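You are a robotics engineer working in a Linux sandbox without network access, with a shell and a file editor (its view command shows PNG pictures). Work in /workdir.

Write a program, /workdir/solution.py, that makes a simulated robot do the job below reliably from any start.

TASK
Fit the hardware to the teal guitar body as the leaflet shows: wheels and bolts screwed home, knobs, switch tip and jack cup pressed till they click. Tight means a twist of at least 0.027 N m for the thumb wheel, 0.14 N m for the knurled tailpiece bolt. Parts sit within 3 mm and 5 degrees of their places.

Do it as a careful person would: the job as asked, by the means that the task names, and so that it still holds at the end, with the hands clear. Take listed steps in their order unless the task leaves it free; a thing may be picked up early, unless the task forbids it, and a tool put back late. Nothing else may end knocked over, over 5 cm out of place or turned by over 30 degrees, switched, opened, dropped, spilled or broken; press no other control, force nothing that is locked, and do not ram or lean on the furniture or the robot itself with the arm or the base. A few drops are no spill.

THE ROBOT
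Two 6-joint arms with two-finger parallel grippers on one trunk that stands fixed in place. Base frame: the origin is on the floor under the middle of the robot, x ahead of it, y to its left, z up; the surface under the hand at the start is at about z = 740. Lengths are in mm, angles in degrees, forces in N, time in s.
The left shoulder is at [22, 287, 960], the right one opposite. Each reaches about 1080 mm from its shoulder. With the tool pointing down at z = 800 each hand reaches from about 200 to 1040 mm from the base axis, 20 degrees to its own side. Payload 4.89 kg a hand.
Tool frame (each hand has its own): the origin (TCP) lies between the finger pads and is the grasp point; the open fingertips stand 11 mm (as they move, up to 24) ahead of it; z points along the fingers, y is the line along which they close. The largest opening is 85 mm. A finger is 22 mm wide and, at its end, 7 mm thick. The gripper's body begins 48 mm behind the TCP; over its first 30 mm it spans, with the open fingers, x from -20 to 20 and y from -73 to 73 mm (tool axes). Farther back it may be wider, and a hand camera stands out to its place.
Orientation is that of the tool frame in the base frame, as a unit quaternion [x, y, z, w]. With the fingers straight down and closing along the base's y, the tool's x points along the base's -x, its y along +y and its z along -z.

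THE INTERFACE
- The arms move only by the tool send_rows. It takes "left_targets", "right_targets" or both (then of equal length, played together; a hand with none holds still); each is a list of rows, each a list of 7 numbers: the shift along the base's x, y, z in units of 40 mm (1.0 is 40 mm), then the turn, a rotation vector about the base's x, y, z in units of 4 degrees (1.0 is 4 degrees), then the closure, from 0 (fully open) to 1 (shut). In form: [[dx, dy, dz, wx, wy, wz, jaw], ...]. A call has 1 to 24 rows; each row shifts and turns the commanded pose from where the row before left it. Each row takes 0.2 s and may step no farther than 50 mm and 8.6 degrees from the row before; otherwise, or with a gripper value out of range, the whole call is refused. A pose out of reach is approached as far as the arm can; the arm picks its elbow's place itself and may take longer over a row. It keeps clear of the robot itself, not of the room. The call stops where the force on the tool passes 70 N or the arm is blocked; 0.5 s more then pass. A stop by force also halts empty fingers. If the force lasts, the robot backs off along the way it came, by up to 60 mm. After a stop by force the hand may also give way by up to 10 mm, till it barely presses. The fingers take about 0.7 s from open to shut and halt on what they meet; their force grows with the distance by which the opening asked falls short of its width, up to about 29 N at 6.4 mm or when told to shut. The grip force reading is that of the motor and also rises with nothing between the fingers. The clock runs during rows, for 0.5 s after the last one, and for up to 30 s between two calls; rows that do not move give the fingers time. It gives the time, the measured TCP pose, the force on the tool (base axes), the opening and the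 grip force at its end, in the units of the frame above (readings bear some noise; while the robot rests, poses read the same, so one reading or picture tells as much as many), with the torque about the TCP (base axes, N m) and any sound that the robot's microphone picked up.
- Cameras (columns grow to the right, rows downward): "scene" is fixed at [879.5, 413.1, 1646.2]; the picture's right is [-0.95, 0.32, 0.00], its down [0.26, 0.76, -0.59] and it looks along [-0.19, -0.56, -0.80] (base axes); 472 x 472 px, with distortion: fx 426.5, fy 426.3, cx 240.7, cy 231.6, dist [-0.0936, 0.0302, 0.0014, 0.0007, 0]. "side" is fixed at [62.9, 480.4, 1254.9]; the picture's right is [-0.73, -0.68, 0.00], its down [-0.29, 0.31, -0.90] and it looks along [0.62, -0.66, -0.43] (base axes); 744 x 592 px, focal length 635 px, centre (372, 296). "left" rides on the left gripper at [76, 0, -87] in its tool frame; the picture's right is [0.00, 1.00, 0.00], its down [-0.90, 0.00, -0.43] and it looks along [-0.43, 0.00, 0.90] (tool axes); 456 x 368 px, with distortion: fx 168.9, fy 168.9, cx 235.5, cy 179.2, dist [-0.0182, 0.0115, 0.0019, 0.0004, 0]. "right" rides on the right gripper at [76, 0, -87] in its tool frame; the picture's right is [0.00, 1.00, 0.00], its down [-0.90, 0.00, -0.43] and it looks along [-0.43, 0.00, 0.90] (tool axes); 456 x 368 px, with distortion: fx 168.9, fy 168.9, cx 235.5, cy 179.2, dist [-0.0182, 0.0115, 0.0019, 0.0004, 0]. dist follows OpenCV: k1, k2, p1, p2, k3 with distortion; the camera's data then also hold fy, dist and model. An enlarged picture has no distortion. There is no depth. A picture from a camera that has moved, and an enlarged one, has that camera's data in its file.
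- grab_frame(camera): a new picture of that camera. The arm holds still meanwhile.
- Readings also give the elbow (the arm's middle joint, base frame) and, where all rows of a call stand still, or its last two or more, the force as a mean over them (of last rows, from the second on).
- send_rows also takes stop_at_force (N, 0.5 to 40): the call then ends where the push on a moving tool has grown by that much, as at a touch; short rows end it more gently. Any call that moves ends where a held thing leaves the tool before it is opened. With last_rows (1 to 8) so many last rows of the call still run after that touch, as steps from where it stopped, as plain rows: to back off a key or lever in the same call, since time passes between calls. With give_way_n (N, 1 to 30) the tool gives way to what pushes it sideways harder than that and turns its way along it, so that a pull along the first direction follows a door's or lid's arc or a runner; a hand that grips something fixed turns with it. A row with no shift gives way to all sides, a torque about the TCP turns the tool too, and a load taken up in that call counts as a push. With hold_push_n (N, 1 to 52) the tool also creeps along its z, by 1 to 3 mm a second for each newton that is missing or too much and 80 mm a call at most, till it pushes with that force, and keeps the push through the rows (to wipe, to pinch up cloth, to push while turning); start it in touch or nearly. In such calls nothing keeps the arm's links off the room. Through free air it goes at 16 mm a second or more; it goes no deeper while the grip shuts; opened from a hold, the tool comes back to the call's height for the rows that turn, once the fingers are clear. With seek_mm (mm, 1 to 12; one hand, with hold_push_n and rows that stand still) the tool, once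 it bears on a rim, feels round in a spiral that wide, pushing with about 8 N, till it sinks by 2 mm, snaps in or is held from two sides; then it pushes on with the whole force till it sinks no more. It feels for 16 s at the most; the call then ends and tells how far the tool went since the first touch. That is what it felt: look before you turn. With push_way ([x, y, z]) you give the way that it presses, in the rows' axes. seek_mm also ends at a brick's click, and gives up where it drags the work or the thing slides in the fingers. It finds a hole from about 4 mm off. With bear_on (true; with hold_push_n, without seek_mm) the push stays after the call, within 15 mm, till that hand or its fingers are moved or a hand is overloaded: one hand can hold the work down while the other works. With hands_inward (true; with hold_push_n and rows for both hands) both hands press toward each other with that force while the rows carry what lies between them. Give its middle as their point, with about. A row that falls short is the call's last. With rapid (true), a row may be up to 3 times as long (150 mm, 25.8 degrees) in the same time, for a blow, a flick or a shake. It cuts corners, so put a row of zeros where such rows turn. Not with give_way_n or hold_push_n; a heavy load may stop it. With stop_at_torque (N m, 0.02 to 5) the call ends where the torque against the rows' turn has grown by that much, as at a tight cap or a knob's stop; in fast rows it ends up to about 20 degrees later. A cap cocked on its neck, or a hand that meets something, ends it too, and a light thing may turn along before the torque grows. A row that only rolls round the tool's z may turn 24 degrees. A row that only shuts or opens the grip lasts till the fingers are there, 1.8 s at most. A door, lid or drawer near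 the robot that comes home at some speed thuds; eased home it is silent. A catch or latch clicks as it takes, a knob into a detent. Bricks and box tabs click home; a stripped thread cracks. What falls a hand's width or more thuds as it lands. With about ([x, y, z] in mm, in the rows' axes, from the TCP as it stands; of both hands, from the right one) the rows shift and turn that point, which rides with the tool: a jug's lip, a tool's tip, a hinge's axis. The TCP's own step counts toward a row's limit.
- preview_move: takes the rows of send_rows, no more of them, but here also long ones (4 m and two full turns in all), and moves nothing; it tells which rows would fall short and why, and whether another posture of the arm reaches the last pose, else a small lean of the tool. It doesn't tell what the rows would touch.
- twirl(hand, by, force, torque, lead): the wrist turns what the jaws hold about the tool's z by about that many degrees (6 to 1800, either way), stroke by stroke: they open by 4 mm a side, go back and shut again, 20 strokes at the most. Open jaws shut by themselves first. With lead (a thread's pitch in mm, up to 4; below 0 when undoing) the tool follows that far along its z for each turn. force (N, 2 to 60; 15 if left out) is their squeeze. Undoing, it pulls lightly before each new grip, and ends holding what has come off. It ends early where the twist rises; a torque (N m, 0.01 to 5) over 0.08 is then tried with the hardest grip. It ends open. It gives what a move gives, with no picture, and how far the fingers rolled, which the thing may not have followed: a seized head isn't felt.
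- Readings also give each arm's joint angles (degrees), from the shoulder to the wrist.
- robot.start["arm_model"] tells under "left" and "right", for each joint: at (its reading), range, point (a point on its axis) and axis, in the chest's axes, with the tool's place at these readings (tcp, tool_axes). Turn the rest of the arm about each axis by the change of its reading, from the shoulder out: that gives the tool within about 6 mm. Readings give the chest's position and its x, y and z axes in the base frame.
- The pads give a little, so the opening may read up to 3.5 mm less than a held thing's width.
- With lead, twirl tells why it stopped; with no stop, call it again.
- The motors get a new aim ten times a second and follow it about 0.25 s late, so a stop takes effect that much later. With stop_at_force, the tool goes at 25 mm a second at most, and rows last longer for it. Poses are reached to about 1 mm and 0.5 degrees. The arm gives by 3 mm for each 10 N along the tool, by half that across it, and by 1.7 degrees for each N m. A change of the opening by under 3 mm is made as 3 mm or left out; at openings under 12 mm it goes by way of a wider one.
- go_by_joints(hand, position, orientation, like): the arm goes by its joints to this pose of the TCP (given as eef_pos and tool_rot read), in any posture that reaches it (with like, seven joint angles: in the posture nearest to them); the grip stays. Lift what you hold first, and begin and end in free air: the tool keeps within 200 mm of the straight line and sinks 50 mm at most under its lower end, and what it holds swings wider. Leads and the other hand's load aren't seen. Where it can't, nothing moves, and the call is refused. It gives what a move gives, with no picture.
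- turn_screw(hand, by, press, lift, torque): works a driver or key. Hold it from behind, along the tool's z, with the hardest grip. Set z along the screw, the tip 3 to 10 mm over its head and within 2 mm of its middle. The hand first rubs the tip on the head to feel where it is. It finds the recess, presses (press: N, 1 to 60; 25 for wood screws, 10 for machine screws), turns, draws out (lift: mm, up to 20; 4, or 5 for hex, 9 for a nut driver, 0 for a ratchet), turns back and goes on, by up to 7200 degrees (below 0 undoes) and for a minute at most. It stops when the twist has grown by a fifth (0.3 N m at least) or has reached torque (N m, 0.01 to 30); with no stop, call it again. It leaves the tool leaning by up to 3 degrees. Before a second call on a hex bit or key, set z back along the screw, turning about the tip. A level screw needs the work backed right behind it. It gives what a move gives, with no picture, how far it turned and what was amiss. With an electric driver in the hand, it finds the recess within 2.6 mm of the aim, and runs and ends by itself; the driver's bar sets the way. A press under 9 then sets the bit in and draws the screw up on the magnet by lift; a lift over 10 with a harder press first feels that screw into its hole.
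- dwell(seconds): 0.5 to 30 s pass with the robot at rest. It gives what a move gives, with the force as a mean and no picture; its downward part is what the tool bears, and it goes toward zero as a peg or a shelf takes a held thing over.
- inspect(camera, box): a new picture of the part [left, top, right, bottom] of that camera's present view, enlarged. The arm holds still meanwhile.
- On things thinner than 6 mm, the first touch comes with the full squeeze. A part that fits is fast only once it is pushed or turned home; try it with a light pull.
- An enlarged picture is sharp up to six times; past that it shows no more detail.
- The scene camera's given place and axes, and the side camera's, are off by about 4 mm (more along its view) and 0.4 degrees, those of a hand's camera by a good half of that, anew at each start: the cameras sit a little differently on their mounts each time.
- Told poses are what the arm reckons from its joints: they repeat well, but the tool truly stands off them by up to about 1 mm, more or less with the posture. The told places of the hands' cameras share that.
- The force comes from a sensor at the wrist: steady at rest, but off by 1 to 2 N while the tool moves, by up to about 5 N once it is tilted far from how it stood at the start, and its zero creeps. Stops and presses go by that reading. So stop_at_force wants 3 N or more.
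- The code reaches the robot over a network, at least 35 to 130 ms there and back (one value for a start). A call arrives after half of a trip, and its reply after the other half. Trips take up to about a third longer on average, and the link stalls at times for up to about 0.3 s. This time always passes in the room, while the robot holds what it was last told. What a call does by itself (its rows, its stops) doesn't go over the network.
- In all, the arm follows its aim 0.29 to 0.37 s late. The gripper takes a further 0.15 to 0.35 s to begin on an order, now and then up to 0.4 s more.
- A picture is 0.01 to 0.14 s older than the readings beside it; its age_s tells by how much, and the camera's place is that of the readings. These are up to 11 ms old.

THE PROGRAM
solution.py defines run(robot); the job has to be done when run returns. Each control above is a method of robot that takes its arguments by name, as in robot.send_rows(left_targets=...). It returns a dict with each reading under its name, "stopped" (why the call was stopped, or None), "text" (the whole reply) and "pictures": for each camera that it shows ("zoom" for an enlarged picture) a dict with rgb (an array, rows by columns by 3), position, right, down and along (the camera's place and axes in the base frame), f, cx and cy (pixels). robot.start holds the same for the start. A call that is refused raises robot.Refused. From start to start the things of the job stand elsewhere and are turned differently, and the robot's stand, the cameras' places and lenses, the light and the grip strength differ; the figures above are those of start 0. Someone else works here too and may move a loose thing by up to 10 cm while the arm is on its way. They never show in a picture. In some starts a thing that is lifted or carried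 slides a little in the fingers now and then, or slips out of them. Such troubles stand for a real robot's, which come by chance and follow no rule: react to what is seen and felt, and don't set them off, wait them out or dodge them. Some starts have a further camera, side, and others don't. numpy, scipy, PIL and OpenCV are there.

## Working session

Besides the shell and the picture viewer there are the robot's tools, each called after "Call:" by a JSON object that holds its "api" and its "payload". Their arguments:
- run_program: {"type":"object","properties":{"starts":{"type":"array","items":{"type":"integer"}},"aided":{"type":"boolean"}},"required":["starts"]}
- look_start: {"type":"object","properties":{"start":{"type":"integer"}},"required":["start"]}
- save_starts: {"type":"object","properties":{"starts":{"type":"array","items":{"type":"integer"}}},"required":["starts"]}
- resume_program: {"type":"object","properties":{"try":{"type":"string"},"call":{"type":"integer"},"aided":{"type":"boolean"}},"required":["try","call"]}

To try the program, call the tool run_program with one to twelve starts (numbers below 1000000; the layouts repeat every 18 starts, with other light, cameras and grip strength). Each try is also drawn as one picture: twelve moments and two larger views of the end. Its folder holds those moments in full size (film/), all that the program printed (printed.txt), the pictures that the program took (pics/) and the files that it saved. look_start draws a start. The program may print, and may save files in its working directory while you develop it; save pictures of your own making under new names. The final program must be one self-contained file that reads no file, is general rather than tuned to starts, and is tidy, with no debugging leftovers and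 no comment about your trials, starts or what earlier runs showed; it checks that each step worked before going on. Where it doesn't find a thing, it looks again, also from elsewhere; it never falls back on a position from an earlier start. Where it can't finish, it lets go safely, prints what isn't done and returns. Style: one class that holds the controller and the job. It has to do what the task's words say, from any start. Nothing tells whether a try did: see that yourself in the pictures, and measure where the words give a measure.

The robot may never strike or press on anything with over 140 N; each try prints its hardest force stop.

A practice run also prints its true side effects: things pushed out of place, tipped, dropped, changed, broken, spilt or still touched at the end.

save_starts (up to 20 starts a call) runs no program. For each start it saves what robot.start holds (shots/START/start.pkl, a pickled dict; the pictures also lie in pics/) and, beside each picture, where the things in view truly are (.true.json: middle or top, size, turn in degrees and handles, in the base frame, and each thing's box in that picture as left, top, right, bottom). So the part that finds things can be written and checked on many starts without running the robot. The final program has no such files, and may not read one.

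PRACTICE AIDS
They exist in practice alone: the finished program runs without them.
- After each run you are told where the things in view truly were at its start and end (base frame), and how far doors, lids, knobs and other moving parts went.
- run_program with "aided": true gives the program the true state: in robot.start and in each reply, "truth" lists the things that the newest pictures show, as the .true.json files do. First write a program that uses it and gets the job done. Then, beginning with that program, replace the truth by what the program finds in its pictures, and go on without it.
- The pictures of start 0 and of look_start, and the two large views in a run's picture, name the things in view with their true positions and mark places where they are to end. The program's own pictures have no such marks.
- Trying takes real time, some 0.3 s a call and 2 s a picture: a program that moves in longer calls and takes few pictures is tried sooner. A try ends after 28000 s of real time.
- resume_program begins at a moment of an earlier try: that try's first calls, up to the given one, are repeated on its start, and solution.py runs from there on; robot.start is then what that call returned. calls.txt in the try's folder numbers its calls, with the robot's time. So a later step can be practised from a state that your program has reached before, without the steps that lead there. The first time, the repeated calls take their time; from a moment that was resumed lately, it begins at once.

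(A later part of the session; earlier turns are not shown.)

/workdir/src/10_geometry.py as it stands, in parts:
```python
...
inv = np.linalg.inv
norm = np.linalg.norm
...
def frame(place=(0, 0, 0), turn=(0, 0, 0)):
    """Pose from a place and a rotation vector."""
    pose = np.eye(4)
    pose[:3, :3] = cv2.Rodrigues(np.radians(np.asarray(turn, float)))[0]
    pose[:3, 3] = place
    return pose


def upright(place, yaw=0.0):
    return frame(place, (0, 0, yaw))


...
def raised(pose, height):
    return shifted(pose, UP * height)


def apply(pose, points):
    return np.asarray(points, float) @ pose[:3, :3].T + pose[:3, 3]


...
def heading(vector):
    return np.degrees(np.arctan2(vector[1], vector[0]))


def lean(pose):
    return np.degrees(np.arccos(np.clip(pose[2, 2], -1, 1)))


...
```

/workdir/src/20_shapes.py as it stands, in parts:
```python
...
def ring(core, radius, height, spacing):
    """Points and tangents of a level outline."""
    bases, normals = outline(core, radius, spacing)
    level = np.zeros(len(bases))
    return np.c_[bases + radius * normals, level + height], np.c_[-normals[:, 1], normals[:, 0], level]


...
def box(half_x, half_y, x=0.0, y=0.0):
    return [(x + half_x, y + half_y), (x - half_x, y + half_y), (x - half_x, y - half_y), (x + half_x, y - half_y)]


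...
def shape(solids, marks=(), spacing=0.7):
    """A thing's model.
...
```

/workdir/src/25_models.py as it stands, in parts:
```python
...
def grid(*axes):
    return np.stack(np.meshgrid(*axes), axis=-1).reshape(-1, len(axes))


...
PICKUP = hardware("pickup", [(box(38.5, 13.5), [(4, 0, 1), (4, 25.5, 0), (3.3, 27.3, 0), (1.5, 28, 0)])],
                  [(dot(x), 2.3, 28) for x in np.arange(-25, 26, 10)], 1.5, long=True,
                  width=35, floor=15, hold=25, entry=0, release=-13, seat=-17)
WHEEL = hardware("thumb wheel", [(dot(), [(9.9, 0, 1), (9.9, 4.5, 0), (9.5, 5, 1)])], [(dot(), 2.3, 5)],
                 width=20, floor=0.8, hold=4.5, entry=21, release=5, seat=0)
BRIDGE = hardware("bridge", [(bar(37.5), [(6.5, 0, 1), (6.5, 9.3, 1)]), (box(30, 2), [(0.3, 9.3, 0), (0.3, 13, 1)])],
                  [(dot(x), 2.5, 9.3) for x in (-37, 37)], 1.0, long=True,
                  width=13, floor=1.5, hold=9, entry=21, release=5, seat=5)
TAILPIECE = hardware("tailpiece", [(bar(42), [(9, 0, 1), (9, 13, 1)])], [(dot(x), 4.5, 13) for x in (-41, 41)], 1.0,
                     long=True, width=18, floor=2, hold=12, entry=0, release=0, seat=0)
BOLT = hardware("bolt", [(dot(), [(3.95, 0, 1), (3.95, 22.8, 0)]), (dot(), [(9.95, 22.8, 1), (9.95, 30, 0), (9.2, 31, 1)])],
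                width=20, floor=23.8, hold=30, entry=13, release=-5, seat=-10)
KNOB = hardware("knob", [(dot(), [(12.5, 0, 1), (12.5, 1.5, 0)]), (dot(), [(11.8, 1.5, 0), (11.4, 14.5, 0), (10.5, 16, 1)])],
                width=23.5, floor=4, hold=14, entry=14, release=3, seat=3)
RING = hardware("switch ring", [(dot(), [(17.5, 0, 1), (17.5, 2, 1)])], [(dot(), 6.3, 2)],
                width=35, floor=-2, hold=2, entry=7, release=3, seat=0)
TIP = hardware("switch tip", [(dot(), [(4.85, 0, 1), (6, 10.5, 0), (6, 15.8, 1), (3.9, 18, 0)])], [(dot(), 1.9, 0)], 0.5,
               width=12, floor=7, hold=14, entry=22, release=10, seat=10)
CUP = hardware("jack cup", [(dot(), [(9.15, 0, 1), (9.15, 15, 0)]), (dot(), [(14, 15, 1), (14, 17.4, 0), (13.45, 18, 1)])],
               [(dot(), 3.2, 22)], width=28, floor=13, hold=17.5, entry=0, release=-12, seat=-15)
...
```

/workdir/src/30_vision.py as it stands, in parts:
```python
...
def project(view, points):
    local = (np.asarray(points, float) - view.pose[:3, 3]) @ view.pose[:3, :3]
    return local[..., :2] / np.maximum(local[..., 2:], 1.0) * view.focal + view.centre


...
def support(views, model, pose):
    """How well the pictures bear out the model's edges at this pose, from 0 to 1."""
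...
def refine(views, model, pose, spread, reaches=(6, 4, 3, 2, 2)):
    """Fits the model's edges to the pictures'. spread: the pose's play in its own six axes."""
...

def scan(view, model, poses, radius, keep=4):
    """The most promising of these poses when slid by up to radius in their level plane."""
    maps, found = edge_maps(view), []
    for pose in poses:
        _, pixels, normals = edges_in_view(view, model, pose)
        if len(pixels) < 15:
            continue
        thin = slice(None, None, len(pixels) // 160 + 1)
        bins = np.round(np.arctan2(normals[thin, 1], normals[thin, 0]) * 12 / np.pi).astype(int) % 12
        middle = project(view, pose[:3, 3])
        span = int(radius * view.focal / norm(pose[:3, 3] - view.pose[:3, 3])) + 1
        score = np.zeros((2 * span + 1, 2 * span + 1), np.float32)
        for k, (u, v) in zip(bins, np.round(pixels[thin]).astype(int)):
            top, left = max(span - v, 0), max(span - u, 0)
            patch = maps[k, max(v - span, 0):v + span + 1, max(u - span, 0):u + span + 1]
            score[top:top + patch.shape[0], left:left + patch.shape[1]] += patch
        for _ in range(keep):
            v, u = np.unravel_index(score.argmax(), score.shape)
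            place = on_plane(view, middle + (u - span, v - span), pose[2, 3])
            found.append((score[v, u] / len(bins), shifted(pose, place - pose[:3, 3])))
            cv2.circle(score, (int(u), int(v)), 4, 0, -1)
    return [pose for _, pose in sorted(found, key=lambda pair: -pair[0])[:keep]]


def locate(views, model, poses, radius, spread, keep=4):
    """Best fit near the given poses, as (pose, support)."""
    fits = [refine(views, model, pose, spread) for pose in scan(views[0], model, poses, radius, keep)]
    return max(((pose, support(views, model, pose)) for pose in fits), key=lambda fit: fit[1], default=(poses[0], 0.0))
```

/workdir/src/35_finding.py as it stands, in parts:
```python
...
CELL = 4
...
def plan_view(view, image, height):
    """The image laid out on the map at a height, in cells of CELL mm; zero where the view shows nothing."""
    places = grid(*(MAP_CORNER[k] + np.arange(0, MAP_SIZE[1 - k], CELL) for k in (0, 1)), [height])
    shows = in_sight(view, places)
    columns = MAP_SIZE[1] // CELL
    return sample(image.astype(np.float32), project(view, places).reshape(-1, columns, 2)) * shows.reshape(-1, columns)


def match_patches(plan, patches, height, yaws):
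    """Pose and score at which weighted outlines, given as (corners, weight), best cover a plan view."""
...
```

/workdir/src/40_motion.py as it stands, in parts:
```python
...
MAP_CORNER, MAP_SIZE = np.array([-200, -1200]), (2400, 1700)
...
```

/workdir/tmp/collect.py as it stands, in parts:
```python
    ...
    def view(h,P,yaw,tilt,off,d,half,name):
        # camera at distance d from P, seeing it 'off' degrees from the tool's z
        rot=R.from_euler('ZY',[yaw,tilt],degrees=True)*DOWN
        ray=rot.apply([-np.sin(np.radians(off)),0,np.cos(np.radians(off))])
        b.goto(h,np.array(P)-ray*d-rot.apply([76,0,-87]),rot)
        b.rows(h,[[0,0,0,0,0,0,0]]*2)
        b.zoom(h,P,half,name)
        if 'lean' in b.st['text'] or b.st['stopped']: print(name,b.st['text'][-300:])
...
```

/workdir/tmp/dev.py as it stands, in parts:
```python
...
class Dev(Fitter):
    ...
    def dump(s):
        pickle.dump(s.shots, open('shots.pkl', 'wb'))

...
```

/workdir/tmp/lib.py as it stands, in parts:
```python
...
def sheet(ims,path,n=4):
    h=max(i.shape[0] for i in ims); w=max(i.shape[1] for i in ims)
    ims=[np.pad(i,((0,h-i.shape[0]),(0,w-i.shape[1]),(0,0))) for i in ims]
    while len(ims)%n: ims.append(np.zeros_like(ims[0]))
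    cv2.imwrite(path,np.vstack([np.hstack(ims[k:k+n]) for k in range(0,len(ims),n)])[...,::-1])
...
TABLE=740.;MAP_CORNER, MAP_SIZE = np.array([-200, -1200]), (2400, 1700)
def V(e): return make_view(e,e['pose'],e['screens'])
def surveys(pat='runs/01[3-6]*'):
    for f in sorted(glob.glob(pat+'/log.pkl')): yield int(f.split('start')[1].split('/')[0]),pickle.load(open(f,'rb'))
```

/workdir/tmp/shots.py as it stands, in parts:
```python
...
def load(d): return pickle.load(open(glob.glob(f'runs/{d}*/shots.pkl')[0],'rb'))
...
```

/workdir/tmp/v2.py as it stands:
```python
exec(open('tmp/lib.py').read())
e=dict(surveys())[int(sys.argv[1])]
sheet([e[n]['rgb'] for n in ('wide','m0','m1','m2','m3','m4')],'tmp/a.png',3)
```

Call:
{"api": "run_program", "payload": {"starts": [46,47,48,49,50,51,52,53], "aided": true}}

```text
start 46: the program ran to its end; ended at 27 s after 29 calls; force stops 0; side effects: none; picture: runs/015_start46/film.png
truly, at the start (base frame, mm): cream pickup middle [744.0, -493.0, 754.0], turned -126.0 degrees; cream pickup middle [850.0, -497.0, 754.0], turned 167.0 degrees; six-saddle bridge middle [590.0, -465.0, 746.0], turned 123.0 degrees; tailpiece middle [609.0, -539.0, 746.0], turned -79.0 degrees; cream switch ring middle [682.0, 145.0, 765.0], turned -90.0 degrees; thumb wheel middle [730.0, 170.0, 766.0], turned -90.0 degrees; knurled tailpiece bolt middle [845.0, 170.0, 758.0], turned -90.0 degrees; orange ribbed knob middle [610.0, 163.0, 748.0], turned -13.0 degrees; black ribbed knob middle [517.0, 28.0, 748.0], turned -92.0 degrees; thumb wheel middle [730.0, 120.0, 766.0], turned -90.0 degrees; knurled tailpiece bolt middle [845.0, 120.0, 758.0], turned -90.0 degrees; orange ribbed knob middle [595.0, 103.0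, 748.0], turned -1.0 degrees; black ribbed knob middle [853.0, 233.0, 748.0], turned -18.0 degrees; cream switch tip middle [785.0, 170.0, 765.0], turned -90.0 degrees; jack cup middle [785.0, 120.0, 759.0], turned -90.0 degrees; black lead middle [619.0, 316.0, 743.0]
truly, at the end (base frame, mm): cream pickup middle [744.0, -493.0, 754.0], turned -126.0 degrees; cream pickup middle [850.0, -497.0, 754.0], turned 167.0 degrees; six-saddle bridge middle [590.0, -465.0, 746.0], turned 123.0 degrees; tailpiece middle [609.0, -539.0, 746.0], turned -79.0 degrees; cream switch ring middle [682.0, 145.0, 765.0], turned -90.0 degrees; thumb wheel middle [730.0, 170.0, 766.0], turned -90.0 degrees; knurled tailpiece bolt middle [845.0, 170.0, 758.0], turned -90.0 degrees; orange ribbed knob middle [610.0, 163.0, 748.0], turned -13.0 degrees; black ribbed knob middle [517.0, 28.0, 748.0], turned -92.0 degrees; thumb wheel middle [730.0, 120.0, 766.0], turned -90.0 degrees; knurled tailpiece bolt middle [845.0, 120.0, 758.0], turned -90.0 degrees; orange ribbed knob middle [595.0, 103.0, 748.0], turned -1.0 degrees; black ribbed knob middle [853.0, 233.0, 748.0], turned -18.0 degrees; cream switch tip middle [785.0, 170.0, 765.0], turned -90.0 degrees; jack cup middle [785.0, 120.0, 759.0], turned -90.0 degrees; leaflet middle [1025.0, -95.0, 873.0], turned -86.0 degrees

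start 47: the program ran to its end; ended at 27 s after 29 calls; force stops 0; side effects: none; picture: runs/015_start47/film.png
truly, at the start (base frame, mm): cream pickup middle [1018.0, -387.0, 754.0], turned 54.0 degrees; cream pickup middle [857.0, -501.0, 754.0], turned -61.0 degrees; six-saddle bridge middle [641.0, -476.0, 746.0], turned -122.0 degrees; tailpiece middle [768.0, -499.0, 746.0], turned -174.0 degrees; cream switch ring middle [732.0, 145.0, 765.0], turned -90.0 degrees; thumb wheel middle [780.0, 170.0, 766.0], turned -90.0 degrees; knurled tailpiece bolt middle [895.0, 170.0, 758.0], turned -90.0 degrees; orange ribbed knob middle [622.0, 266.0, 748.0], turned 154.0 degrees; black ribbed knob middle [564.0, -35.0, 748.0], turned -144.0 degrees; thumb wheel middle [792.0, 125.0, 763.0], turned -85.0 degrees; knurled tailpiece bolt middle [895.0, 120.0, 758.0], turned -90.0 degrees; orange ribbed knob middle [756.0, 82.0, 748.0], turned 162.0 degrees; black ribbed knob middle [634.0, 174.0, 748.0], turned -53.0 degrees; cream switch tip middle [853.0, 168.0, 761.0], turned -62.0 degrees; jack cup middle [835.0, 120.0, 759.0], turned -90.0 degrees; teal guitar body middle [760.0, -173.0, 775.0], turned -90.0 degrees
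truly, at the end (base frame, mm): cream pickup middle [1018.0, -387.0, 754.0], turned 54.0 degrees; cream pickup middle [857.0, -501.0, 754.0], turned -61.0 degrees; six-saddle bridge middle [641.0, -476.0, 746.0], turned -122.0 degrees; tailpiece middle [768.0, -499.0, 746.0], turned -174.0 degrees; cream switch ring middle [732.0, 145.0, 765.0], turned -90.0 degrees; thumb wheel middle [780.0, 170.0, 766.0], turned -90.0 degrees; knurled tailpiece bolt middle [895.0, 170.0, 758.0], turned -90.0 degrees; orange ribbed knob middle [622.0, 266.0, 748.0], turned 154.0 degrees; black ribbed knob middle [564.0, -35.0, 748.0], turned -144.0 degrees; thumb wheel middle [792.0, 125.0, 763.0], turned -85.0 degrees; knurled tailpiece bolt middle [895.0, 120.0, 758.0], turned -90.0 degrees; orange ribbed knob middle [756.0, 82.0, 748.0], turned 162.0 degrees; black ribbed knob middle [634.0, 174.0, 748.0], turned -53.0 degrees; cream switch tip middle [853.0, 168.0, 761.0], turned -62.0 degrees; jack cup middle [835.0, 120.0, 759.0], turned -90.0 degrees; leaflet middle [1087.0, -44.0, 873.0], turned -97.0 degrees

start 48: the program ran to its end; ended at 34 s after 30 calls; force stops 0; side effects: none; picture: runs/015_start48/film.png
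truly, at the start (base frame, mm): cream pickup middle [662.0, -573.0, 754.0], turned -176.0 degrees; cream pickup middle [824.0, -581.0, 754.0], turned 63.0 degrees; six-saddle bridge middle [480.0, -549.0, 746.0], turned -88.0 degrees; tailpiece middle [558.0, -622.0, 746.0], turned 43.0 degrees; cream switch ring middle [582.0, 45.0, 765.0], turned -90.0 degrees; thumb wheel middle [630.0, 70.0, 766.0], turned -90.0 degrees; knurled tailpiece bolt middle [745.0, 70.0, 758.0], turned -90.0 degrees; orange ribbed knob middle [415.0, -78.0, 748.0], turned -98.0 degrees; black ribbed knob middle [413.0, -178.0, 748.0], turned 140.0 degrees; thumb wheel middle [675.0, 62.0, 758.0], turned -79.0 degrees; knurled tailpiece bolt middle [745.0, 20.0, 758.0], turned -90.0 degrees; orange ribbed knob middle [638.0, 133.0, 748.0], turned 75.0 degrees; black ribbed knob middle [517.0, 16.0, 748.0], turned -142.0 degrees; cream switch tip middle [714.0, 51.0, 761.0], turned -101.0 degrees; jack cup middle [685.0, 20.0, 759.0], turned -90.0 degrees; teal guitar body middle [610.0, -272.0, 775.0], turned -90.0 degrees
truly, at the end (base frame, mm): cream pickup middle [662.0, -573.0, 754.0], turned -176.0 degrees; cream pickup middle [824.0, -581.0, 754.0], turned 63.0 degrees; six-saddle bridge middle [480.0, -549.0, 746.0], turned -88.0 degrees; tailpiece middle [558.0, -622.0, 746.0], turned 43.0 degrees; cream switch ring middle [582.0, 45.0, 765.0], turned -90.0 degrees; thumb wheel middle [630.0, 70.0, 766.0], turned -90.0 degrees; knurled tailpiece bolt middle [745.0, 70.0, 758.0], turned -90.0 degrees; orange ribbed knob middle [415.0, -78.0, 748.0], turned -98.0 degrees; black ribbed knob middle [413.0, -178.0, 748.0], turned 140.0 degrees; thumb wheel middle [675.0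, 62.0, 758.0], turned -79.0 degrees; knurled tailpiece bolt middle [745.0, 20.0, 758.0], turned -90.0 degrees; orange ribbed knob middle [638.0, 133.0, 748.0], turned 75.0 degrees; black ribbed knob middle [517.0, 16.0, 748.0], turned -142.0 degrees; cream switch tip middle [714.0, 51.0, 761.0], turned -101.0 degrees; jack cup middle [685.0, 20.0, 759.0], turned -90.0 degrees; leaflet middle [941.0, -175.0, 873.0], turned -85.0 degrees

start 49: the program ran to its end; ended at 27 s after 29 calls; force stops 0; side effects: none; picture: runs/015_start49/film.png
truly, at the start (base frame, mm): cream pickup middle [628.0, -491.0, 754.0], turned 27.0 degrees; cream pickup middle [957.0, -460.0, 754.0], turned -168.0 degrees; six-saddle bridge middle [530.0, -463.0, 746.0], turned 92.0 degrees; tailpiece middle [504.0, -521.0, 746.0], turned 108.0 degrees; cream switch ring middle [632.0, 145.0, 765.0], turned -90.0 degrees; thumb wheel middle [680.0, 170.0, 766.0], turned -90.0 degrees; knurled tailpiece bolt middle [795.0, 170.0, 758.0], turned -90.0 degrees; orange ribbed knob middle [517.0, 158.0, 748.0], turned -140.0 degrees; black ribbed knob middle [867.0, 181.0, 748.0], turned -76.0 degrees; thumb wheel middle [685.0, 131.0, 763.0], turned -93.0 degrees; knurled tailpiece bolt middle [795.0, 120.0, 758.0], turned -90.0 degrees; orange ribbed knob middle [746.0, 230.0, 748.0], turned 169.0 degrees; black ribbed knob middle [541.0, 227.0, 748.0], turned -41.0 degrees; cream switch tip middle [621.0, 183.0, 761.0], turned -53.0 degrees; jack cup middle [735.0, 120.0, 759.0], turned -90.0 degrees; black lead middle [569.0, 316.0, 743.0]
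truly, at the end (base frame, mm): cream pickup middle [628.0, -491.0, 754.0], turned 27.0 degrees; cream pickup middle [957.0, -460.0, 754.0], turned -168.0 degrees; six-saddle bridge middle [530.0, -463.0, 746.0], turned 92.0 degrees; tailpiece middle [504.0, -521.0, 746.0], turned 108.0 degrees; cream switch ring middle [632.0, 145.0, 765.0], turned -90.0 degrees; thumb wheel middle [680.0, 170.0, 766.0], turned -90.0 degrees; knurled tailpiece bolt middle [795.0, 170.0, 758.0], turned -90.0 degrees; orange ribbed knob middle [517.0, 158.0, 748.0], turned -140.0 degrees; black ribbed knob middle [867.0, 181.0, 748.0], turned -76.0 degrees; thumb wheel middle [685.0, 131.0, 763.0], turned -93.0 degrees; knurled tailpiece bolt middle [795.0, 120.0, 758.0], turned -90.0 degrees; orange ribbed knob middle [746.0, 230.0, 748.0], turned 169.0 degrees; black ribbed knob middle [541.0, 227.0, 748.0], turned -41.0 degrees; cream switch tip middle [621.0, 183.0, 761.0], turned -53.0 degrees; jack cup middle [735.0, 120.0, 759.0], turned -90.0 degrees; leaflet middle [998.0, -71.0, 873.0], turned -87.0 degrees

start 50: the program ran to its end; ended at 27 s after 29 calls; force stops 0; side effects: none; picture: runs/015_start50/film.png
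truly, at the start (base frame, mm): cream pickup middle [803.0, -443.0, 754.0], turned -92.0 degrees; cream pickup middle [843.0, -527.0, 754.0], turned -150.0 degrees; six-saddle bridge middle [926.0, -471.0, 746.0], turned -29.0 degrees; tailpiece middle [669.0, -493.0, 746.0], turned 129.0 degrees; cream switch ring middle [732.0, 145.0, 765.0], turned -90.0 degrees; thumb wheel middle [780.0, 170.0, 766.0], turned -90.0 degrees; knurled tailpiece bolt middle [895.0, 170.0, 758.0], turned -90.0 degrees; orange ribbed knob middle [592.0, 103.0, 748.0], turned -142.0 degrees; black ribbed knob middle [639.0, 169.0, 748.0], turned -138.0 degrees; thumb wheel middle [780.0, 120.0, 766.0], turned -90.0 degrees; knurled tailpiece bolt middle [895.0, 120.0, 758.0], turned -90.0 degrees; orange ribbed knob middle [699.0, 229.0, 748.0], turned -144.0 degrees; black ribbed knob middle [998.0, 113.0, 748.0], turned -92.0 degrees; cream switch tip middle [771.0, 145.0, 761.0], turned 170.0 degrees; jack cup middle [835.0, 120.0, 759.0], turned -90.0 degrees; teal guitar body middle [760.0, -172.0, 775.0], turned -90.0 degrees
truly, at the end (base frame, mm): cream pickup middle [803.0, -443.0, 754.0], turned -92.0 degrees; cream pickup middle [843.0, -527.0, 754.0], turned -150.0 degrees; six-saddle bridge middle [926.0, -471.0, 746.0], turned -29.0 degrees; tailpiece middle [669.0, -493.0, 746.0], turned 129.0 degrees; cream switch ring middle [732.0, 145.0, 765.0], turned -90.0 degrees; thumb wheel middle [780.0, 170.0, 766.0], turned -90.0 degrees; knurled tailpiece bolt middle [895.0, 170.0, 758.0], turned -90.0 degrees; orange ribbed knob middle [592.0, 103.0, 748.0], turned -142.0 degrees; black ribbed knob middle [639.0, 169.0, 748.0], turned -138.0 degrees; thumb wheel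 middle [780.0, 120.0, 766.0], turned -90.0 degrees; knurled tailpiece bolt middle [895.0, 120.0, 758.0], turned -90.0 degrees; orange ribbed knob middle [699.0, 229.0, 748.0], turned -144.0 degrees; black ribbed knob middle [998.0, 113.0, 748.0], turned -92.0 degrees; cream switch tip middle [771.0, 145.0, 761.0], turned 170.0 degrees; jack cup middle [835.0, 120.0, 759.0], turned -90.0 degrees; green lead middle [869.0, 316.0, 743.0]

start 51: the program ran to its end; ended at 24 s after 28 calls; force stops 0; side effects: none; picture: runs/015_start51/film.png
truly, at the start (base frame, mm): cream pickup middle [696.0, -717.0, 754.0], turned -142.0 degrees; cream pickup middle [587.0, -727.0, 754.0], turned 176.0 degrees; six-saddle bridge middle [477.0, -684.0, 746.0], turned 52.0 degrees; tailpiece middle [394.0, -698.0, 746.0], turned 14.0 degrees; cream switch ring middle [532.0, -55.0, 765.0], turned -90.0 degrees; thumb wheel middle [580.0, -30.0, 766.0], turned -90.0 degrees; knurled tailpiece bolt middle [695.0, -30.0, 758.0], turned -90.0 degrees; orange ribbed knob middle [460.0, -81.0, 748.0], turned -99.0 degrees; black ribbed knob middle [753.0, -83.0, 748.0], turned -13.0 degrees; thumb wheel middle [580.0, -80.0, 766.0], turned -90.0 degrees; knurled tailpiece bolt middle [695.0, -80.0, 758.0], turned -90.0 degrees; orange ribbed knob middle [525.0, 28.0, 748.0], turned 95.0 degrees; black ribbed knob middle [415.0, -18.0, 748.0], turned -92.0 degrees; cream switch tip middle [558.0, -85.0, 761.0], turned 79.0 degrees; jack cup middle [635.0, -80.0, 759.0], turned -90.0 degrees; black lead middle [469.0, 116.0, 743.0]
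truly, at the end (base frame, mm): cream pickup middle [696.0, -717.0, 754.0], turned -142.0 degrees; cream pickup middle [587.0, -727.0, 754.0], turned 176.0 degrees; six-saddle bridge middle [477.0, -684.0, 746.0], turned 52.0 degrees; tailpiece middle [394.0, -698.0, 746.0], turned 14.0 degrees; cream switch ring middle [532.0, -55.0, 765.0], turned -90.0 degrees; thumb wheel middle [580.0, -30.0, 766.0], turned -90.0 degrees; knurled tailpiece bolt middle [695.0, -30.0, 758.0], turned -90.0 degrees; orange ribbed knob middle [460.0, -81.0, 748.0], turned -99.0 degrees; black ribbed knob middle [753.0, -83.0, 748.0], turned -13.0 degrees; thumb wheel middle [580.0, -80.0, 766.0], turned -90.0 degrees; knurled tailpiece bolt middle [695.0, -80.0, 758.0], turned -90.0 degrees; orange ribbed knob middle [525.0, 28.0, 748.0], turned 95.0 degrees; black ribbed knob middle [415.0, -18.0, 748.0], turned -92.0 degrees; cream switch tip middle [558.0, -85.0, 761.0], turned 79.0 degrees; jack cup middle [635.0, -80.0, 759.0], turned -90.0 degrees; black plug middle [490.0, 209.0, 746.0], turned 100.0 degrees

start 52: the program ran to its end; ended at 26 s after 29 calls; force stops 0; side effects: none; picture: runs/015_start52/film.png
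truly, at the start (base frame, mm): cream pickup middle [738.0, -464.0, 754.0], turned -125.0 degrees; cream pickup middle [884.0, -481.0, 754.0], turned 114.0 degrees; six-saddle bridge middle [569.0, -439.0, 746.0], turned -93.0 degrees; tailpiece middle [547.0, -511.0, 746.0], turned -61.0 degrees; cream switch ring middle [632.0, 145.0, 765.0], turned -90.0 degrees; thumb wheel middle [680.0, 170.0, 766.0], turned -90.0 degrees; knurled tailpiece bolt middle [795.0, 170.0, 758.0], turned -90.0 degrees; orange ribbed knob middle [588.0, 216.0, 748.0], turned -112.0 degrees; black ribbed knob middle [504.0, 246.0, 748.0], turned 142.0 degrees; thumb wheel middle [692.0, 131.0, 758.0], turned -96.0 degrees; knurled tailpiece bolt middle [795.0, 120.0, 758.0], turned -90.0 degrees; orange ribbed knob middle [710.0, 253.0, 748.0], turned -114.0 degrees; black ribbed knob middle [501.0, 118.0, 748.0], turned 18.0 degrees; cream switch tip middle [650.0, 74.0, 745.0], turned -10.0 degrees; jack cup middle [735.0, 120.0, 759.0], turned -90.0 degrees; teal guitar body middle [660.0, -173.0, 775.0], turned -90.0 degrees
truly, at the end (base frame, mm): cream pickup middle [738.0, -464.0, 754.0], turned -125.0 degrees; cream pickup middle [884.0, -481.0, 754.0], turned 114.0 degrees; six-saddle bridge middle [569.0, -439.0, 746.0], turned -93.0 degrees; tailpiece middle [547.0, -511.0, 746.0], turned -61.0 degrees; cream switch ring middle [632.0, 145.0, 765.0], turned -90.0 degrees; thumb wheel middle [680.0, 170.0, 766.0], turned -90.0 degrees; knurled tailpiece bolt middle [795.0, 170.0, 758.0], turned -90.0 degrees; orange ribbed knob middle [588.0, 216.0, 748.0], turned -112.0 degrees; black ribbed knob middle [504.0, 246.0, 748.0], turned 142.0 degrees; thumb wheel middle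 [692.0, 131.0, 758.0], turned -96.0 degrees; knurled tailpiece bolt middle [795.0, 120.0, 758.0], turned -90.0 degrees; orange ribbed knob middle [710.0, 253.0, 748.0], turned -114.0 degrees; black ribbed knob middle [501.0, 118.0, 748.0], turned 18.0 degrees; cream switch tip middle [650.0, 74.0, 745.0], turned -10.0 degrees; jack cup middle [735.0, 120.0, 759.0], turned -90.0 degrees; leaflet middle [973.0, -133.0, 873.0], turned -91.0 degrees

start 53: the program ran to its end; ended at 32 s after 30 calls; force stops 0; side effects: none; picture: runs/015_start53/film.png
truly, at the start (base frame, mm): cream pickup middle [878.0, -349.0, 754.0], turned -86.0 degrees; cream pickup middle [692.0, -488.0, 754.0], turned 52.0 degrees; six-saddle bridge middle [861.0, -504.0, 746.0], turned 115.0 degrees; tailpiece middle [548.0, -524.0, 746.0], turned -138.0 degrees; cream switch ring middle [582.0, 145.0, 765.0], turned -90.0 degrees; thumb wheel middle [630.0, 170.0, 766.0], turned -90.0 degrees; knurled tailpiece bolt middle [745.0, 170.0, 758.0], turned -90.0 degrees; orange ribbed knob middle [513.0, 151.0, 748.0], turned -3.0 degrees; black ribbed knob middle [470.0, 270.0, 748.0], turned 9.0 degrees; thumb wheel middle [643.0, 132.0, 758.0], turned -92.0 degrees; knurled tailpiece bolt middle [745.0, 120.0, 758.0], turned -90.0 degrees; orange ribbed knob middle [521.0, 225.0, 748.0], turned -160.0 degrees; black ribbed knob middle [615.0, 223.0, 748.0], turned 47.0 degrees; cream switch tip middle [611.0, 140.0, 761.0], turned -154.0 degrees; jack cup middle [685.0, 120.0, 759.0], turned -90.0 degrees; teal guitar body middle [610.0, -172.0, 775.0], turned -90.0 degrees
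truly, at the end (base frame, mm): cream pickup middle [878.0, -349.0, 754.0], turned -86.0 degrees; cream pickup middle [692.0, -488.0, 754.0], turned 52.0 degrees; six-saddle bridge middle [861.0, -504.0, 746.0], turned 115.0 degrees; tailpiece middle [548.0, -524.0, 746.0], turned -138.0 degrees; cream switch ring middle [582.0, 145.0, 765.0], turned -90.0 degrees; thumb wheel middle [630.0, 170.0, 766.0], turned -90.0 degrees; knurled tailpiece bolt middle [745.0, 170.0, 758.0], turned -90.0 degrees; orange ribbed knob middle [513.0, 151.0, 748.0], turned -3.0 degrees; black ribbed knob middle [470.0, 270.0, 748.0], turned 9.0 degrees; thumb wheel middle [643.0, 132.0, 758.0], turned -92.0 degrees; knurled tailpiece bolt middle [745.0, 120.0, 758.0], turned -90.0 degrees; orange ribbed knob middle [521.0, 225.0, 748.0], turned -160.0 degrees; black ribbed knob middle [615.0, 223.0, 748.0], turned 47.0 degrees; cream switch tip middle [611.0, 140.0, 761.0], turned -154.0 degrees; jack cup middle [685.0, 120.0, 759.0], turned -90.0 degrees; leaflet middle [944.0, -68.0, 873.0], turned -95.0 degrees
```

```bash
cd /workdir; for d in runs/01[45]*; do echo $d $(stat -c %y $d/solution.py | cut -c12-19) $(stat -c %y $d/log.pkl | cut -c12-19); done
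```

```text
runs/014_start37 15:24:34 15:25:20
runs/014_start38 15:23:56 15:24:52
runs/014_start39 15:23:28 15:24:23
runs/014_start40 15:23:59 15:24:57
runs/014_start41 15:23:26 15:24:19
runs/014_start42 15:23:56 15:24:55
runs/014_start43 15:23:58 15:24:52
runs/014_start44 15:23:29 15:24:17
runs/014_start45 15:23:27 15:24:21
runs/015_start46 15:26:02 15:26:56
runs/015_start47 15:26:00 15:26:51
runs/015_start48 15:26:36 15:27:29
runs/015_start49 15:25:59 15:26:52
runs/015_start50 15:26:38 15:27:23
runs/015_start51 15:26:34 15:27:17
runs/015_start52 15:26:03 15:26:56
runs/015_start53 15:26:38 15:27:30
```

```bash
cd /workdir && cat > tmp/f2.py <<'E'
exec(open('tmp/lib.py').read())
ims=[]
for s,e in surveys():
    v=V(e['wide']); bx,by=e['b']
    rgb=np.dstack([plan_view(v,v.rgb[...,k],TABLE+3) for k in range(3)]).astype(np.uint8)
    b=plan_view(v,v.lab[...,2],TABLE+3)
    c=((np.array([bx,by])-MAP_CORNER)/CELL).astype(int)
    cut=lambda im: im[max(c[1]-130,0):c[1]+130,c[0]-70:c[0]+130]
    ims.append(cut(rgb)); ims.append(np.repeat(np.clip(cut(b)*8,0,255)[...,None],3,2).astype(np.uint8))
sheet(ims,'tmp/a.png',10)
E
python tmp/f2.py
```

```text
(no output)
```

View /workdir/tmp/a.png

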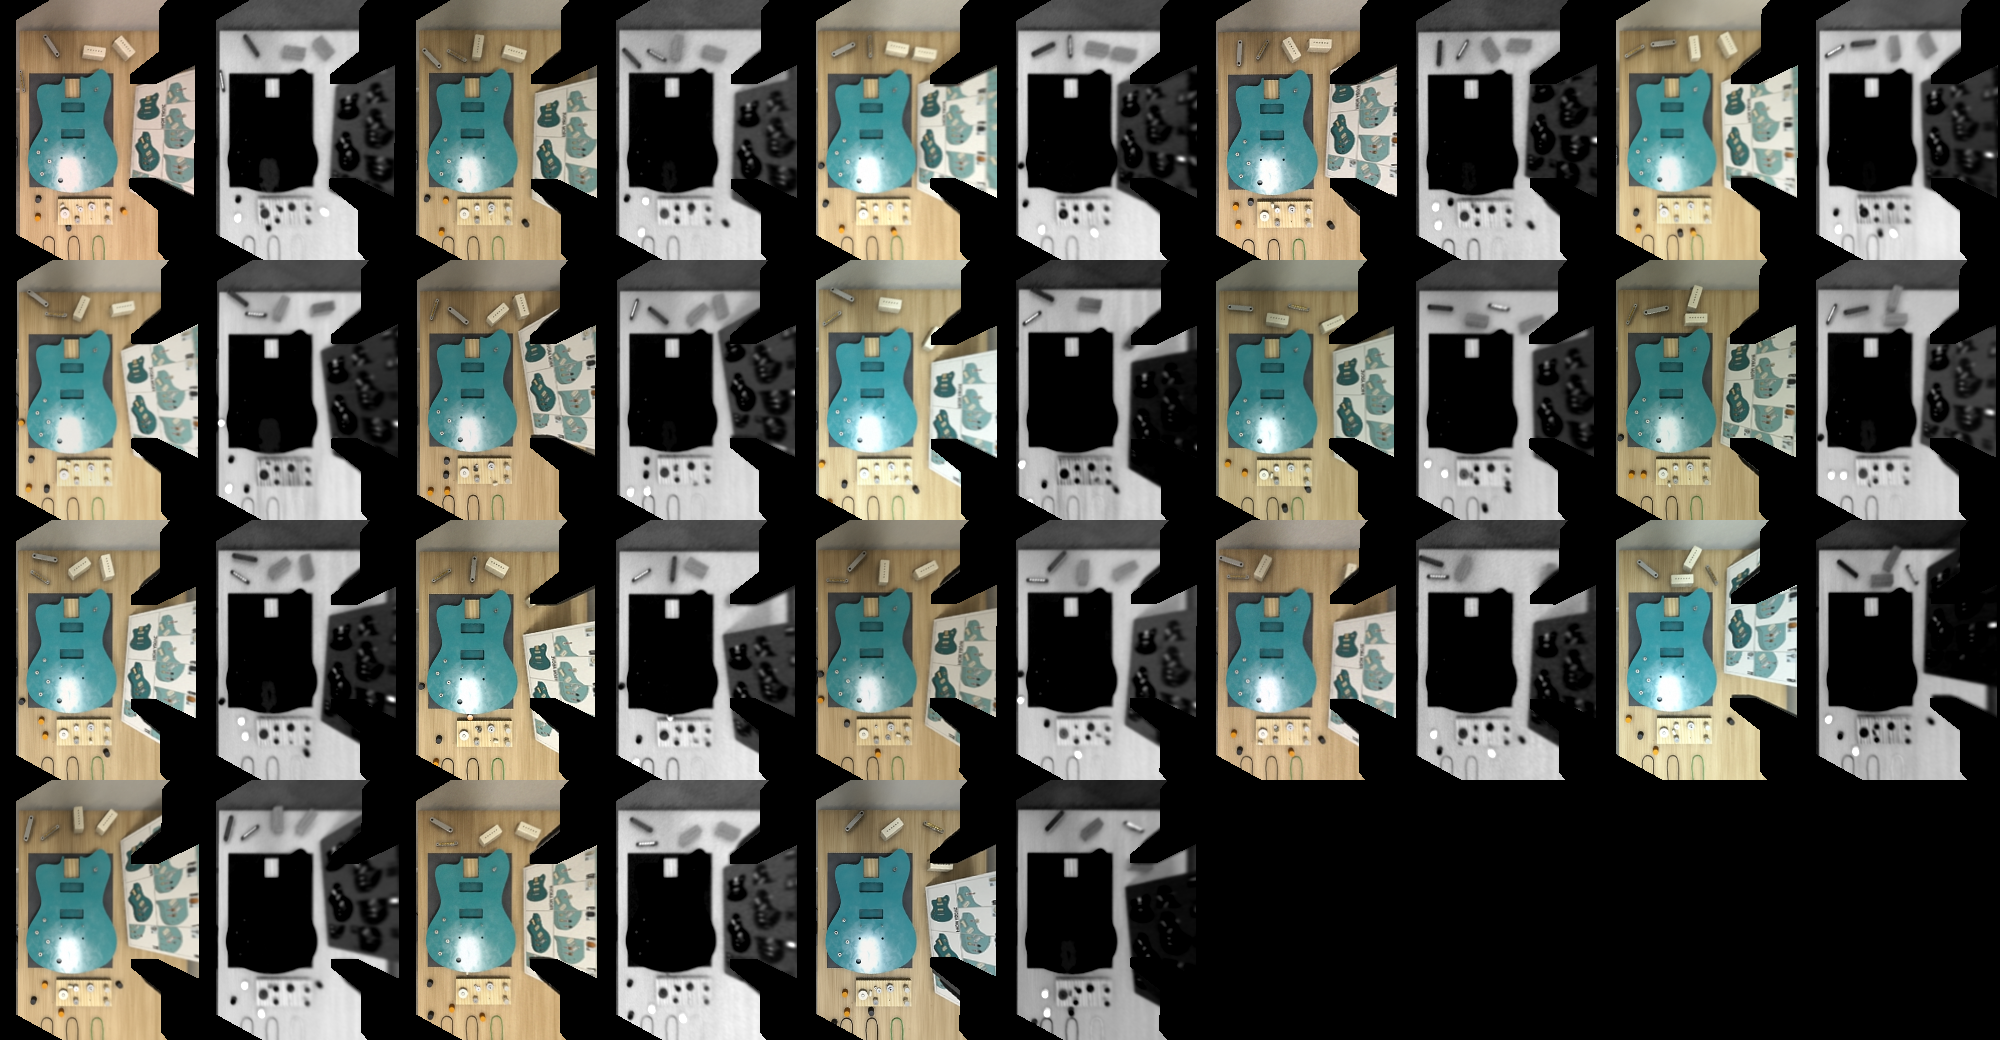

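```bash
cd /workdir && cat >> src/35_finding.py <<'E'


def woodness(view):
    """From 1 where the picture has the table's colour to -1 where it is grey or white."""
    yellow = view.lab[..., 2]
    return np.clip(5 * (yellow / np.percentile(yellow, 88) - 0.55), -1, 1)


def find_leaflet(view):
    """Pose of the middle of the leaflet's foot, with x pointing to its back, and how well it matches."""
    paper = -woodness(view)
    paper[(paper > 0) & (view.lab[..., 0] < 0.7 * np.percentile(view.lab[..., 0], 70))] = 0
    patches = [(box(12, 208, 13), 1), (box(12, 210, -13), -1)]
    patches += [(box(12, 18, 13, side * y), weight) for side in (-1, 1) for y, weight in ((192, 3), (236, -3))]
    return match_patches(plan_view(view, paper, TABLE), patches, TABLE, range(-40, 41, 2))


def find_table_end(view, middle):
    """The y at which the table ends to the right of a point, and how clear that edge is."""
    column, row = ((middle[:2] - MAP_CORNER) / CELL).astype(int)
    profile = plan_view(view, woodness(view), TABLE)[:row, column - 35:column + 45].mean(axis=1)
    steps = np.convolve(profile, np.repeat([0.1, -0.1], 5), "valid")
    return MAP_CORNER[1] + CELL * (steps.argmax() + 4.5), steps.max()
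E
cat > tmp/f3.py <<'E'
exec(open('tmp/lib.py').read())
for s,e in surveys():
    v=V(e['wide']); bx,by=e['b']
    p,sc=find_leaflet(v); y,c=find_table_end(v,np.array([bx,by]))
    T=[t for k in ('wide','m1','m4') for t in e[k]['truth'] if t['name']=='leaflet']
    tr=upright(T[0]['centre'],T[0]['yaw']+90)@frame((-95,0,0)) if T else None
    print(s,p[:2,3]-(bx,by),round(heading(p[:3,0])),round(sc,2),'err',None if tr is None else ((inv(tr)@p)[:2,3].round(),round(heading((inv(tr)@p)[:3,0]))),'end',y-by+405,round(c,2))
E
python tmp/f3.py
```

```text
36 [246.   32.5] 4 0.69 err (array([-0.,  1.]), 0) end -0.5 0.87
37 [250.  63.] 2 0.78 err None end 2.0 0.85
38 [188.   20.5] 0 0.61 err None end -0.5 0.86
39 [228.  -35.5] 2 0.77 err None end 3.5 0.89
40 [206.   16.5] -2 0.85 err None end -0.5 0.88
41 [226.  50.] -6 0.79 err None end 5.0 0.83
42 [222.  -35.5] -8 0.76 err None end 3.5 0.87
43 [234.   98.5] 2 0.84 err None end -2.5 0.79
44 [252.   52.5] 0 0.73 err None end 3.5 0.85
45 [212.    2.5] 2 0.77 err None end -2.5 0.78
46 [218.   68.5] 4 0.87 err (array([-2., -2.]), 0) end -0.5 0.84
47 [236. 145.] -6 0.81 err (array([3., 5.]), 1) end 4.0 0.88
48 [234.  88.] 6 0.82 err (array([-2., -1.]), 1) end -1.0 0.77
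49 [244.   92.5] 4 0.83 err (array([ 1., -4.]), 1) end -4.5 0.89
50 [ 220. -124.] 2 0.86 err None end 3.0 0.8
51 [216.  -75.5] -4 0.86 err (array([ 1., -5.]), 1) end -0.5 0.74
52 [212.  33.] 0 0.8 err (array([-6., -9.]), 1) end 0.0 0.87
53 [234. 120.] -6 0.79 err (array([-6.,  7.]), -1) end 3.0 0.81
```

```bash
cd /workdir && python - <<'E'
s=open('src/30_vision.py').read()
s=s.replace('''def scan(view, model, poses, radius, keep=4):
    """The most promising of these poses when slid by up to radius in their level plane."""''','''def scan(view, model, poses, radius, keep=4, apart=0):
    """The most promising of these poses when slid by up to radius in their level plane."""''')
s=s.replace('''    return [pose for _, pose in sorted(found, key=lambda pair: -pair[0])[:keep]]
''','''    kept = []
    for _, pose in sorted(found, key=lambda pair: -pair[0]):
        if len(kept) < keep and sum(norm((pose - other)[:3, 3]) < apart for other in kept) < 2:
            kept.append(pose)
    return kept
''')
open('src/30_vision.py','w').write(s)
E
cat > tmp/f4.py <<'E'
exec(open('tmp/lib.py').read())
import time
from multiprocessing import Pool
TRAY=shape([(box(108,50),[(0,-16,1),(0,0,1)])],spacing=2)
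names = {'cream pickup': PICKUP, 'six-saddle bridge': BRIDGE, 'tailpiece': TAILPIECE, 'cream switch ring': RING, 'thumb wheel': WHEEL, 'knurled tailpiece bolt': BOLT,'orange ribbed knob': KNOB, 'black ribbed knob': KNOB, 'cream switch tip': TIP, 'jack cup': CUP}
def paint(view,model,pose):
    mask=np.zeros(view.size[::-1],np.uint8)
    for core,profile in model.solids:
        pts=project(view,apply(pose,np.vstack([ring(core,r,z,3)[0] for r,z,_ in profile])))
        cv2.fillConvexPoly(mask,cv2.convexHull(np.round(pts).astype(np.int32)),1)
    return view.lab[cv2.erode(mask,np.ones((3,3)))>0]
def rest(model,tilt,yaw):
    p=upright((0,0,0),yaw)@frame(turn=(0,tilt,0))@frame((0,0,-model.height/2))
    return raised(p,-apply(p,model.points)[:,2].min())
def one(a):
    s,e=a; out=[]; bx,by=e['b']; B=frame((bx,by+98.7,785))
    t0=time.time()
    v=V(e['m2']); c=apply(B,(30,220,-29))
    poses=[upright(c,y) for y in range(0,180,3)]
    tray,sc=locate([v],TRAY,poses,90,(5,5,1,0,0,3)); out.append(('tray',s,(tray[:3,3]-(bx+52.5,by+317.5,756)).round(1),round(heading(tray[:3,0]),1),round(sc,2),round(time.time()-t0,1)))
    for k,at in enumerate([(-120, -370), (190, -370), (30, 220), (-150, 180), (200, 180)]):
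        v=V(e[f'm{k}']); c=apply(B,(*at,-45)); ref=np.percentile(v.lab[...,2],88)
        for m,atts in ((PICKUP,[(0,y) for y in range(0,180,8)]),(BRIDGE,[(0,y) for y in range(0,180,6)]),(TAILPIECE,[(0,y) for y in range(0,180,6)]),(KNOB,[(0,0)]),(WHEEL,[(0,0)]),(TIP,[(84,y) for y in range(0,360,20)])):
            if (k<2)!=m.long and m is not KNOB: continue
            t0=time.time()
            seeds=[frame(c+p) for p in grid((-135,0,135),(-135,0,135),[0])]; 
            groups=[(seeds,68)]
            if m in (WHEEL,TIP) and k==2: groups.append(([tray@frame((x,0,0)) for x in (-54,54)],54))
            for seeds,r in groups:
                for p in scan(v,m,[q@rest(m,*a) for q in seeds for a in atts],r,8,15):
                    p=refine([v],m,p,(3,3,1,0,0,4*m.long) if lean(p)<5 else (3,3,3,8,2,0),(3,2,2,2)); sc=support([v],m,p)
                    mid=apply(p,(0,0,m.height/2)); px=paint(v,m,p)
                    T=min(e['truth'],key=lambda t:norm(np.array(t['centre'])-mid)); d=norm((np.array(T['centre'])-mid)[:2])
                    out.append((m.name,s,k,mid.round(),round(sc,2),T['name'] if d<7 else None,round(d,1),np.percentile(px,(15,50,85),axis=0).T.round() if len(px) else None,round(ref),p,round(time.time()-t0,1)))
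    return out
if __name__=='__main__':
    R=sum(Pool(2).map(one,list(surveys())),[])
    pickle.dump(R,open('tmp/f4.pkl','wb'))
    for r in R:
        if r[0]=='tray': print(r)
E
time python tmp/f4.py
cat > tmp/f5.py <<'E'
import pickle,numpy as np,collections
np.set_printoptions(suppress=True,linewidth=200,precision=2)
R=[r for r in pickle.load(open('tmp/f4.pkl','rb')) if r[0]!='tray']
for m in ('pickup','bridge','tailpiece','knob','thumb wheel','switch tip'):
    G=collections.defaultdict(dict)
    for r in R:
        if r[0]==m:
            key=(r[1],r[2],tuple(np.round(r[3][:2]/15))) 
            G[r[5]][key]=max(G[r[5]].get(key,r),r,key=lambda q:q[4])
    print('==',m,'time',np.mean([r[-1] for r in R if r[0]==m]).round(1))
    for n,d in G.items():
        sc=np.array([r[4] for r in d.values()]); print('   ',n,len(sc),np.percentile(sc,(0,10,50,90,100)))
E
python tmp/f5.py
```

```text
('tray', 36, array([-1.2, -3.1,  0.2]), np.float64(-0.0), np.float64(0.98), 0.6)
('tray', 37, array([ 1.7,  0.2, -0.7]), np.float64(0.1), np.float64(0.88), 0.5)
('tray', 38, array([ 1.1,  1.5, -0.4]), np.float64(0.3), np.float64(0.82), 0.5)
('tray', 39, array([-1.3, -2.4,  2.7]), np.float64(0.1), np.float64(0.77), 0.6)
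('tray', 40, array([ 2.3, -5.3, -1.6]), np.float64(-0.2), np.float64(0.84), 0.5)
('tray', 41, array([ 1.6, -0.4, -2.2]), np.float64(-0.1), np.float64(0.8), 0.5)
('tray', 42, array([-0.1,  0. , -1.8]), np.float64(0.0), np.float64(0.83), 0.6)
('tray', 43, array([ 0.6, -1.2,  0.1]), np.float64(-0.1), np.float64(0.82), 0.5)
('tray', 44, array([-0.6,  1.6,  0.5]), np.float64(-0.0), np.float64(0.96), 0.5)
('tray', 45, array([-3. , -3.1, -1.4]), np.float64(0.1), np.float64(0.8), 0.6)
('tray', 46, array([ 2.2,  0.9, -1.9]), np.float64(0.2), np.float64(0.82), 0.6)
('tray', 47, array([-3.4,  0.6, -1. ]), np.float64(-0.3), np.float64(0.86), 0.5)
('tray', 48, array([ 0.1, -1.1, -1.9]), np.float64(0.1), np.float64(0.82), 0.6)
('tray', 49, array([-1.3, -3.5, -1.2]), np.float64(0.1), np.float64(0.86), 0.5)
('tray', 50, array([ 0.4,  1.2, -0.6]), np.float64(0.2), np.float64(0.88), 0.4)
('tray', 51, array([0.5, 0.2, 0.1]), np.float64(0.3), np.float64(0.92), 0.5)
('tray', 52, array([-0.8,  1.1, -0.9]), np.float64(0.0), np.float64(0.84), 0.5)
('tray', 53, array([ 0.7, -3. ,  0.4]), np.float64(0.0), np.float64(0.93), 0.5)
== pickup time 1.0
    None 172 [0.05 0.16 0.26 0.47 0.62]
    cream pickup 48 [0.07 0.19 0.4  0.76 0.88]
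    six-saddle bridge 1 [0.26 0.26 0.26 0.26 0.26]
== bridge time 1.2
    six-saddle bridge 24 [0.38 0.54 0.7  0.86 0.91]
    None 175 [0.13 0.21 0.29 0.38 0.58]
    cream pickup 1 [0.3 0.3 0.3 0.3 0.3]
    tailpiece 2 [0.27 0.28 0.31 0.33 0.34]
== tailpiece time 1.0
    None 182 [0.02 0.24 0.34 0.51 0.63]
    six-saddle bridge 11 [0.26 0.3  0.43 0.63 0.66]
    tailpiece 21 [0.33 0.36 0.64 0.91 0.94]
    cream pickup 2 [0.29 0.29 0.31 0.33 0.33]
== knob time 0.2
    None 284 [0.11 0.2  0.27 0.39 0.81]
    orange ribbed knob 75 [0.27 0.58 0.81 0.85 0.86]
    black ribbed knob 66 [0.35 0.76 0.84 0.88 0.89]
    thumb wheel 72 [0.25 0.38 0.51 0.57 0.61]
    knurled tailpiece bolt 27 [0.32 0.34 0.48 0.55 0.56]
    jack cup 16 [0.35 0.36 0.41 0.48 0.51]
== thumb wheel time 0.1
    thumb wheel 72 [0.23 0.52 0.83 0.93 0.95]
    None 138 [0.31 0.43 0.7  0.77 0.83]
    black ribbed knob 38 [0.24 0.37 0.45 0.5  0.54]
    knurled tailpiece bolt 49 [0.36 0.72 0.74 0.79 0.83]
    orange ribbed knob 57 [0.18 0.34 0.47 0.53 0.55]
    jack cup 12 [0.31 0.31 0.35 0.46 0.47]
    cream switch tip 1 [0.34 0.34 0.34 0.34 0.34]
== switch tip time 0.5
    cream switch tip 36 [0.35 0.44 0.59 0.68 0.72]
    None 196 [0.2  0.35 0.42 0.55 0.7 ]
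    thumb wheel 16 [0.24 0.34 0.36 0.47 0.62]
    jack cup 34 [0.31 0.38 0.45 0.51 0.52]
    knurled tailpiece bolt 37 [0.32 0.34 0.4  0.47 0.49]
    orange ribbed knob 33 [0.22 0.27 0.41 0.48 0.5 ]
real	1m37.455s
user	3m7.659s
sys	0m2.349s
```

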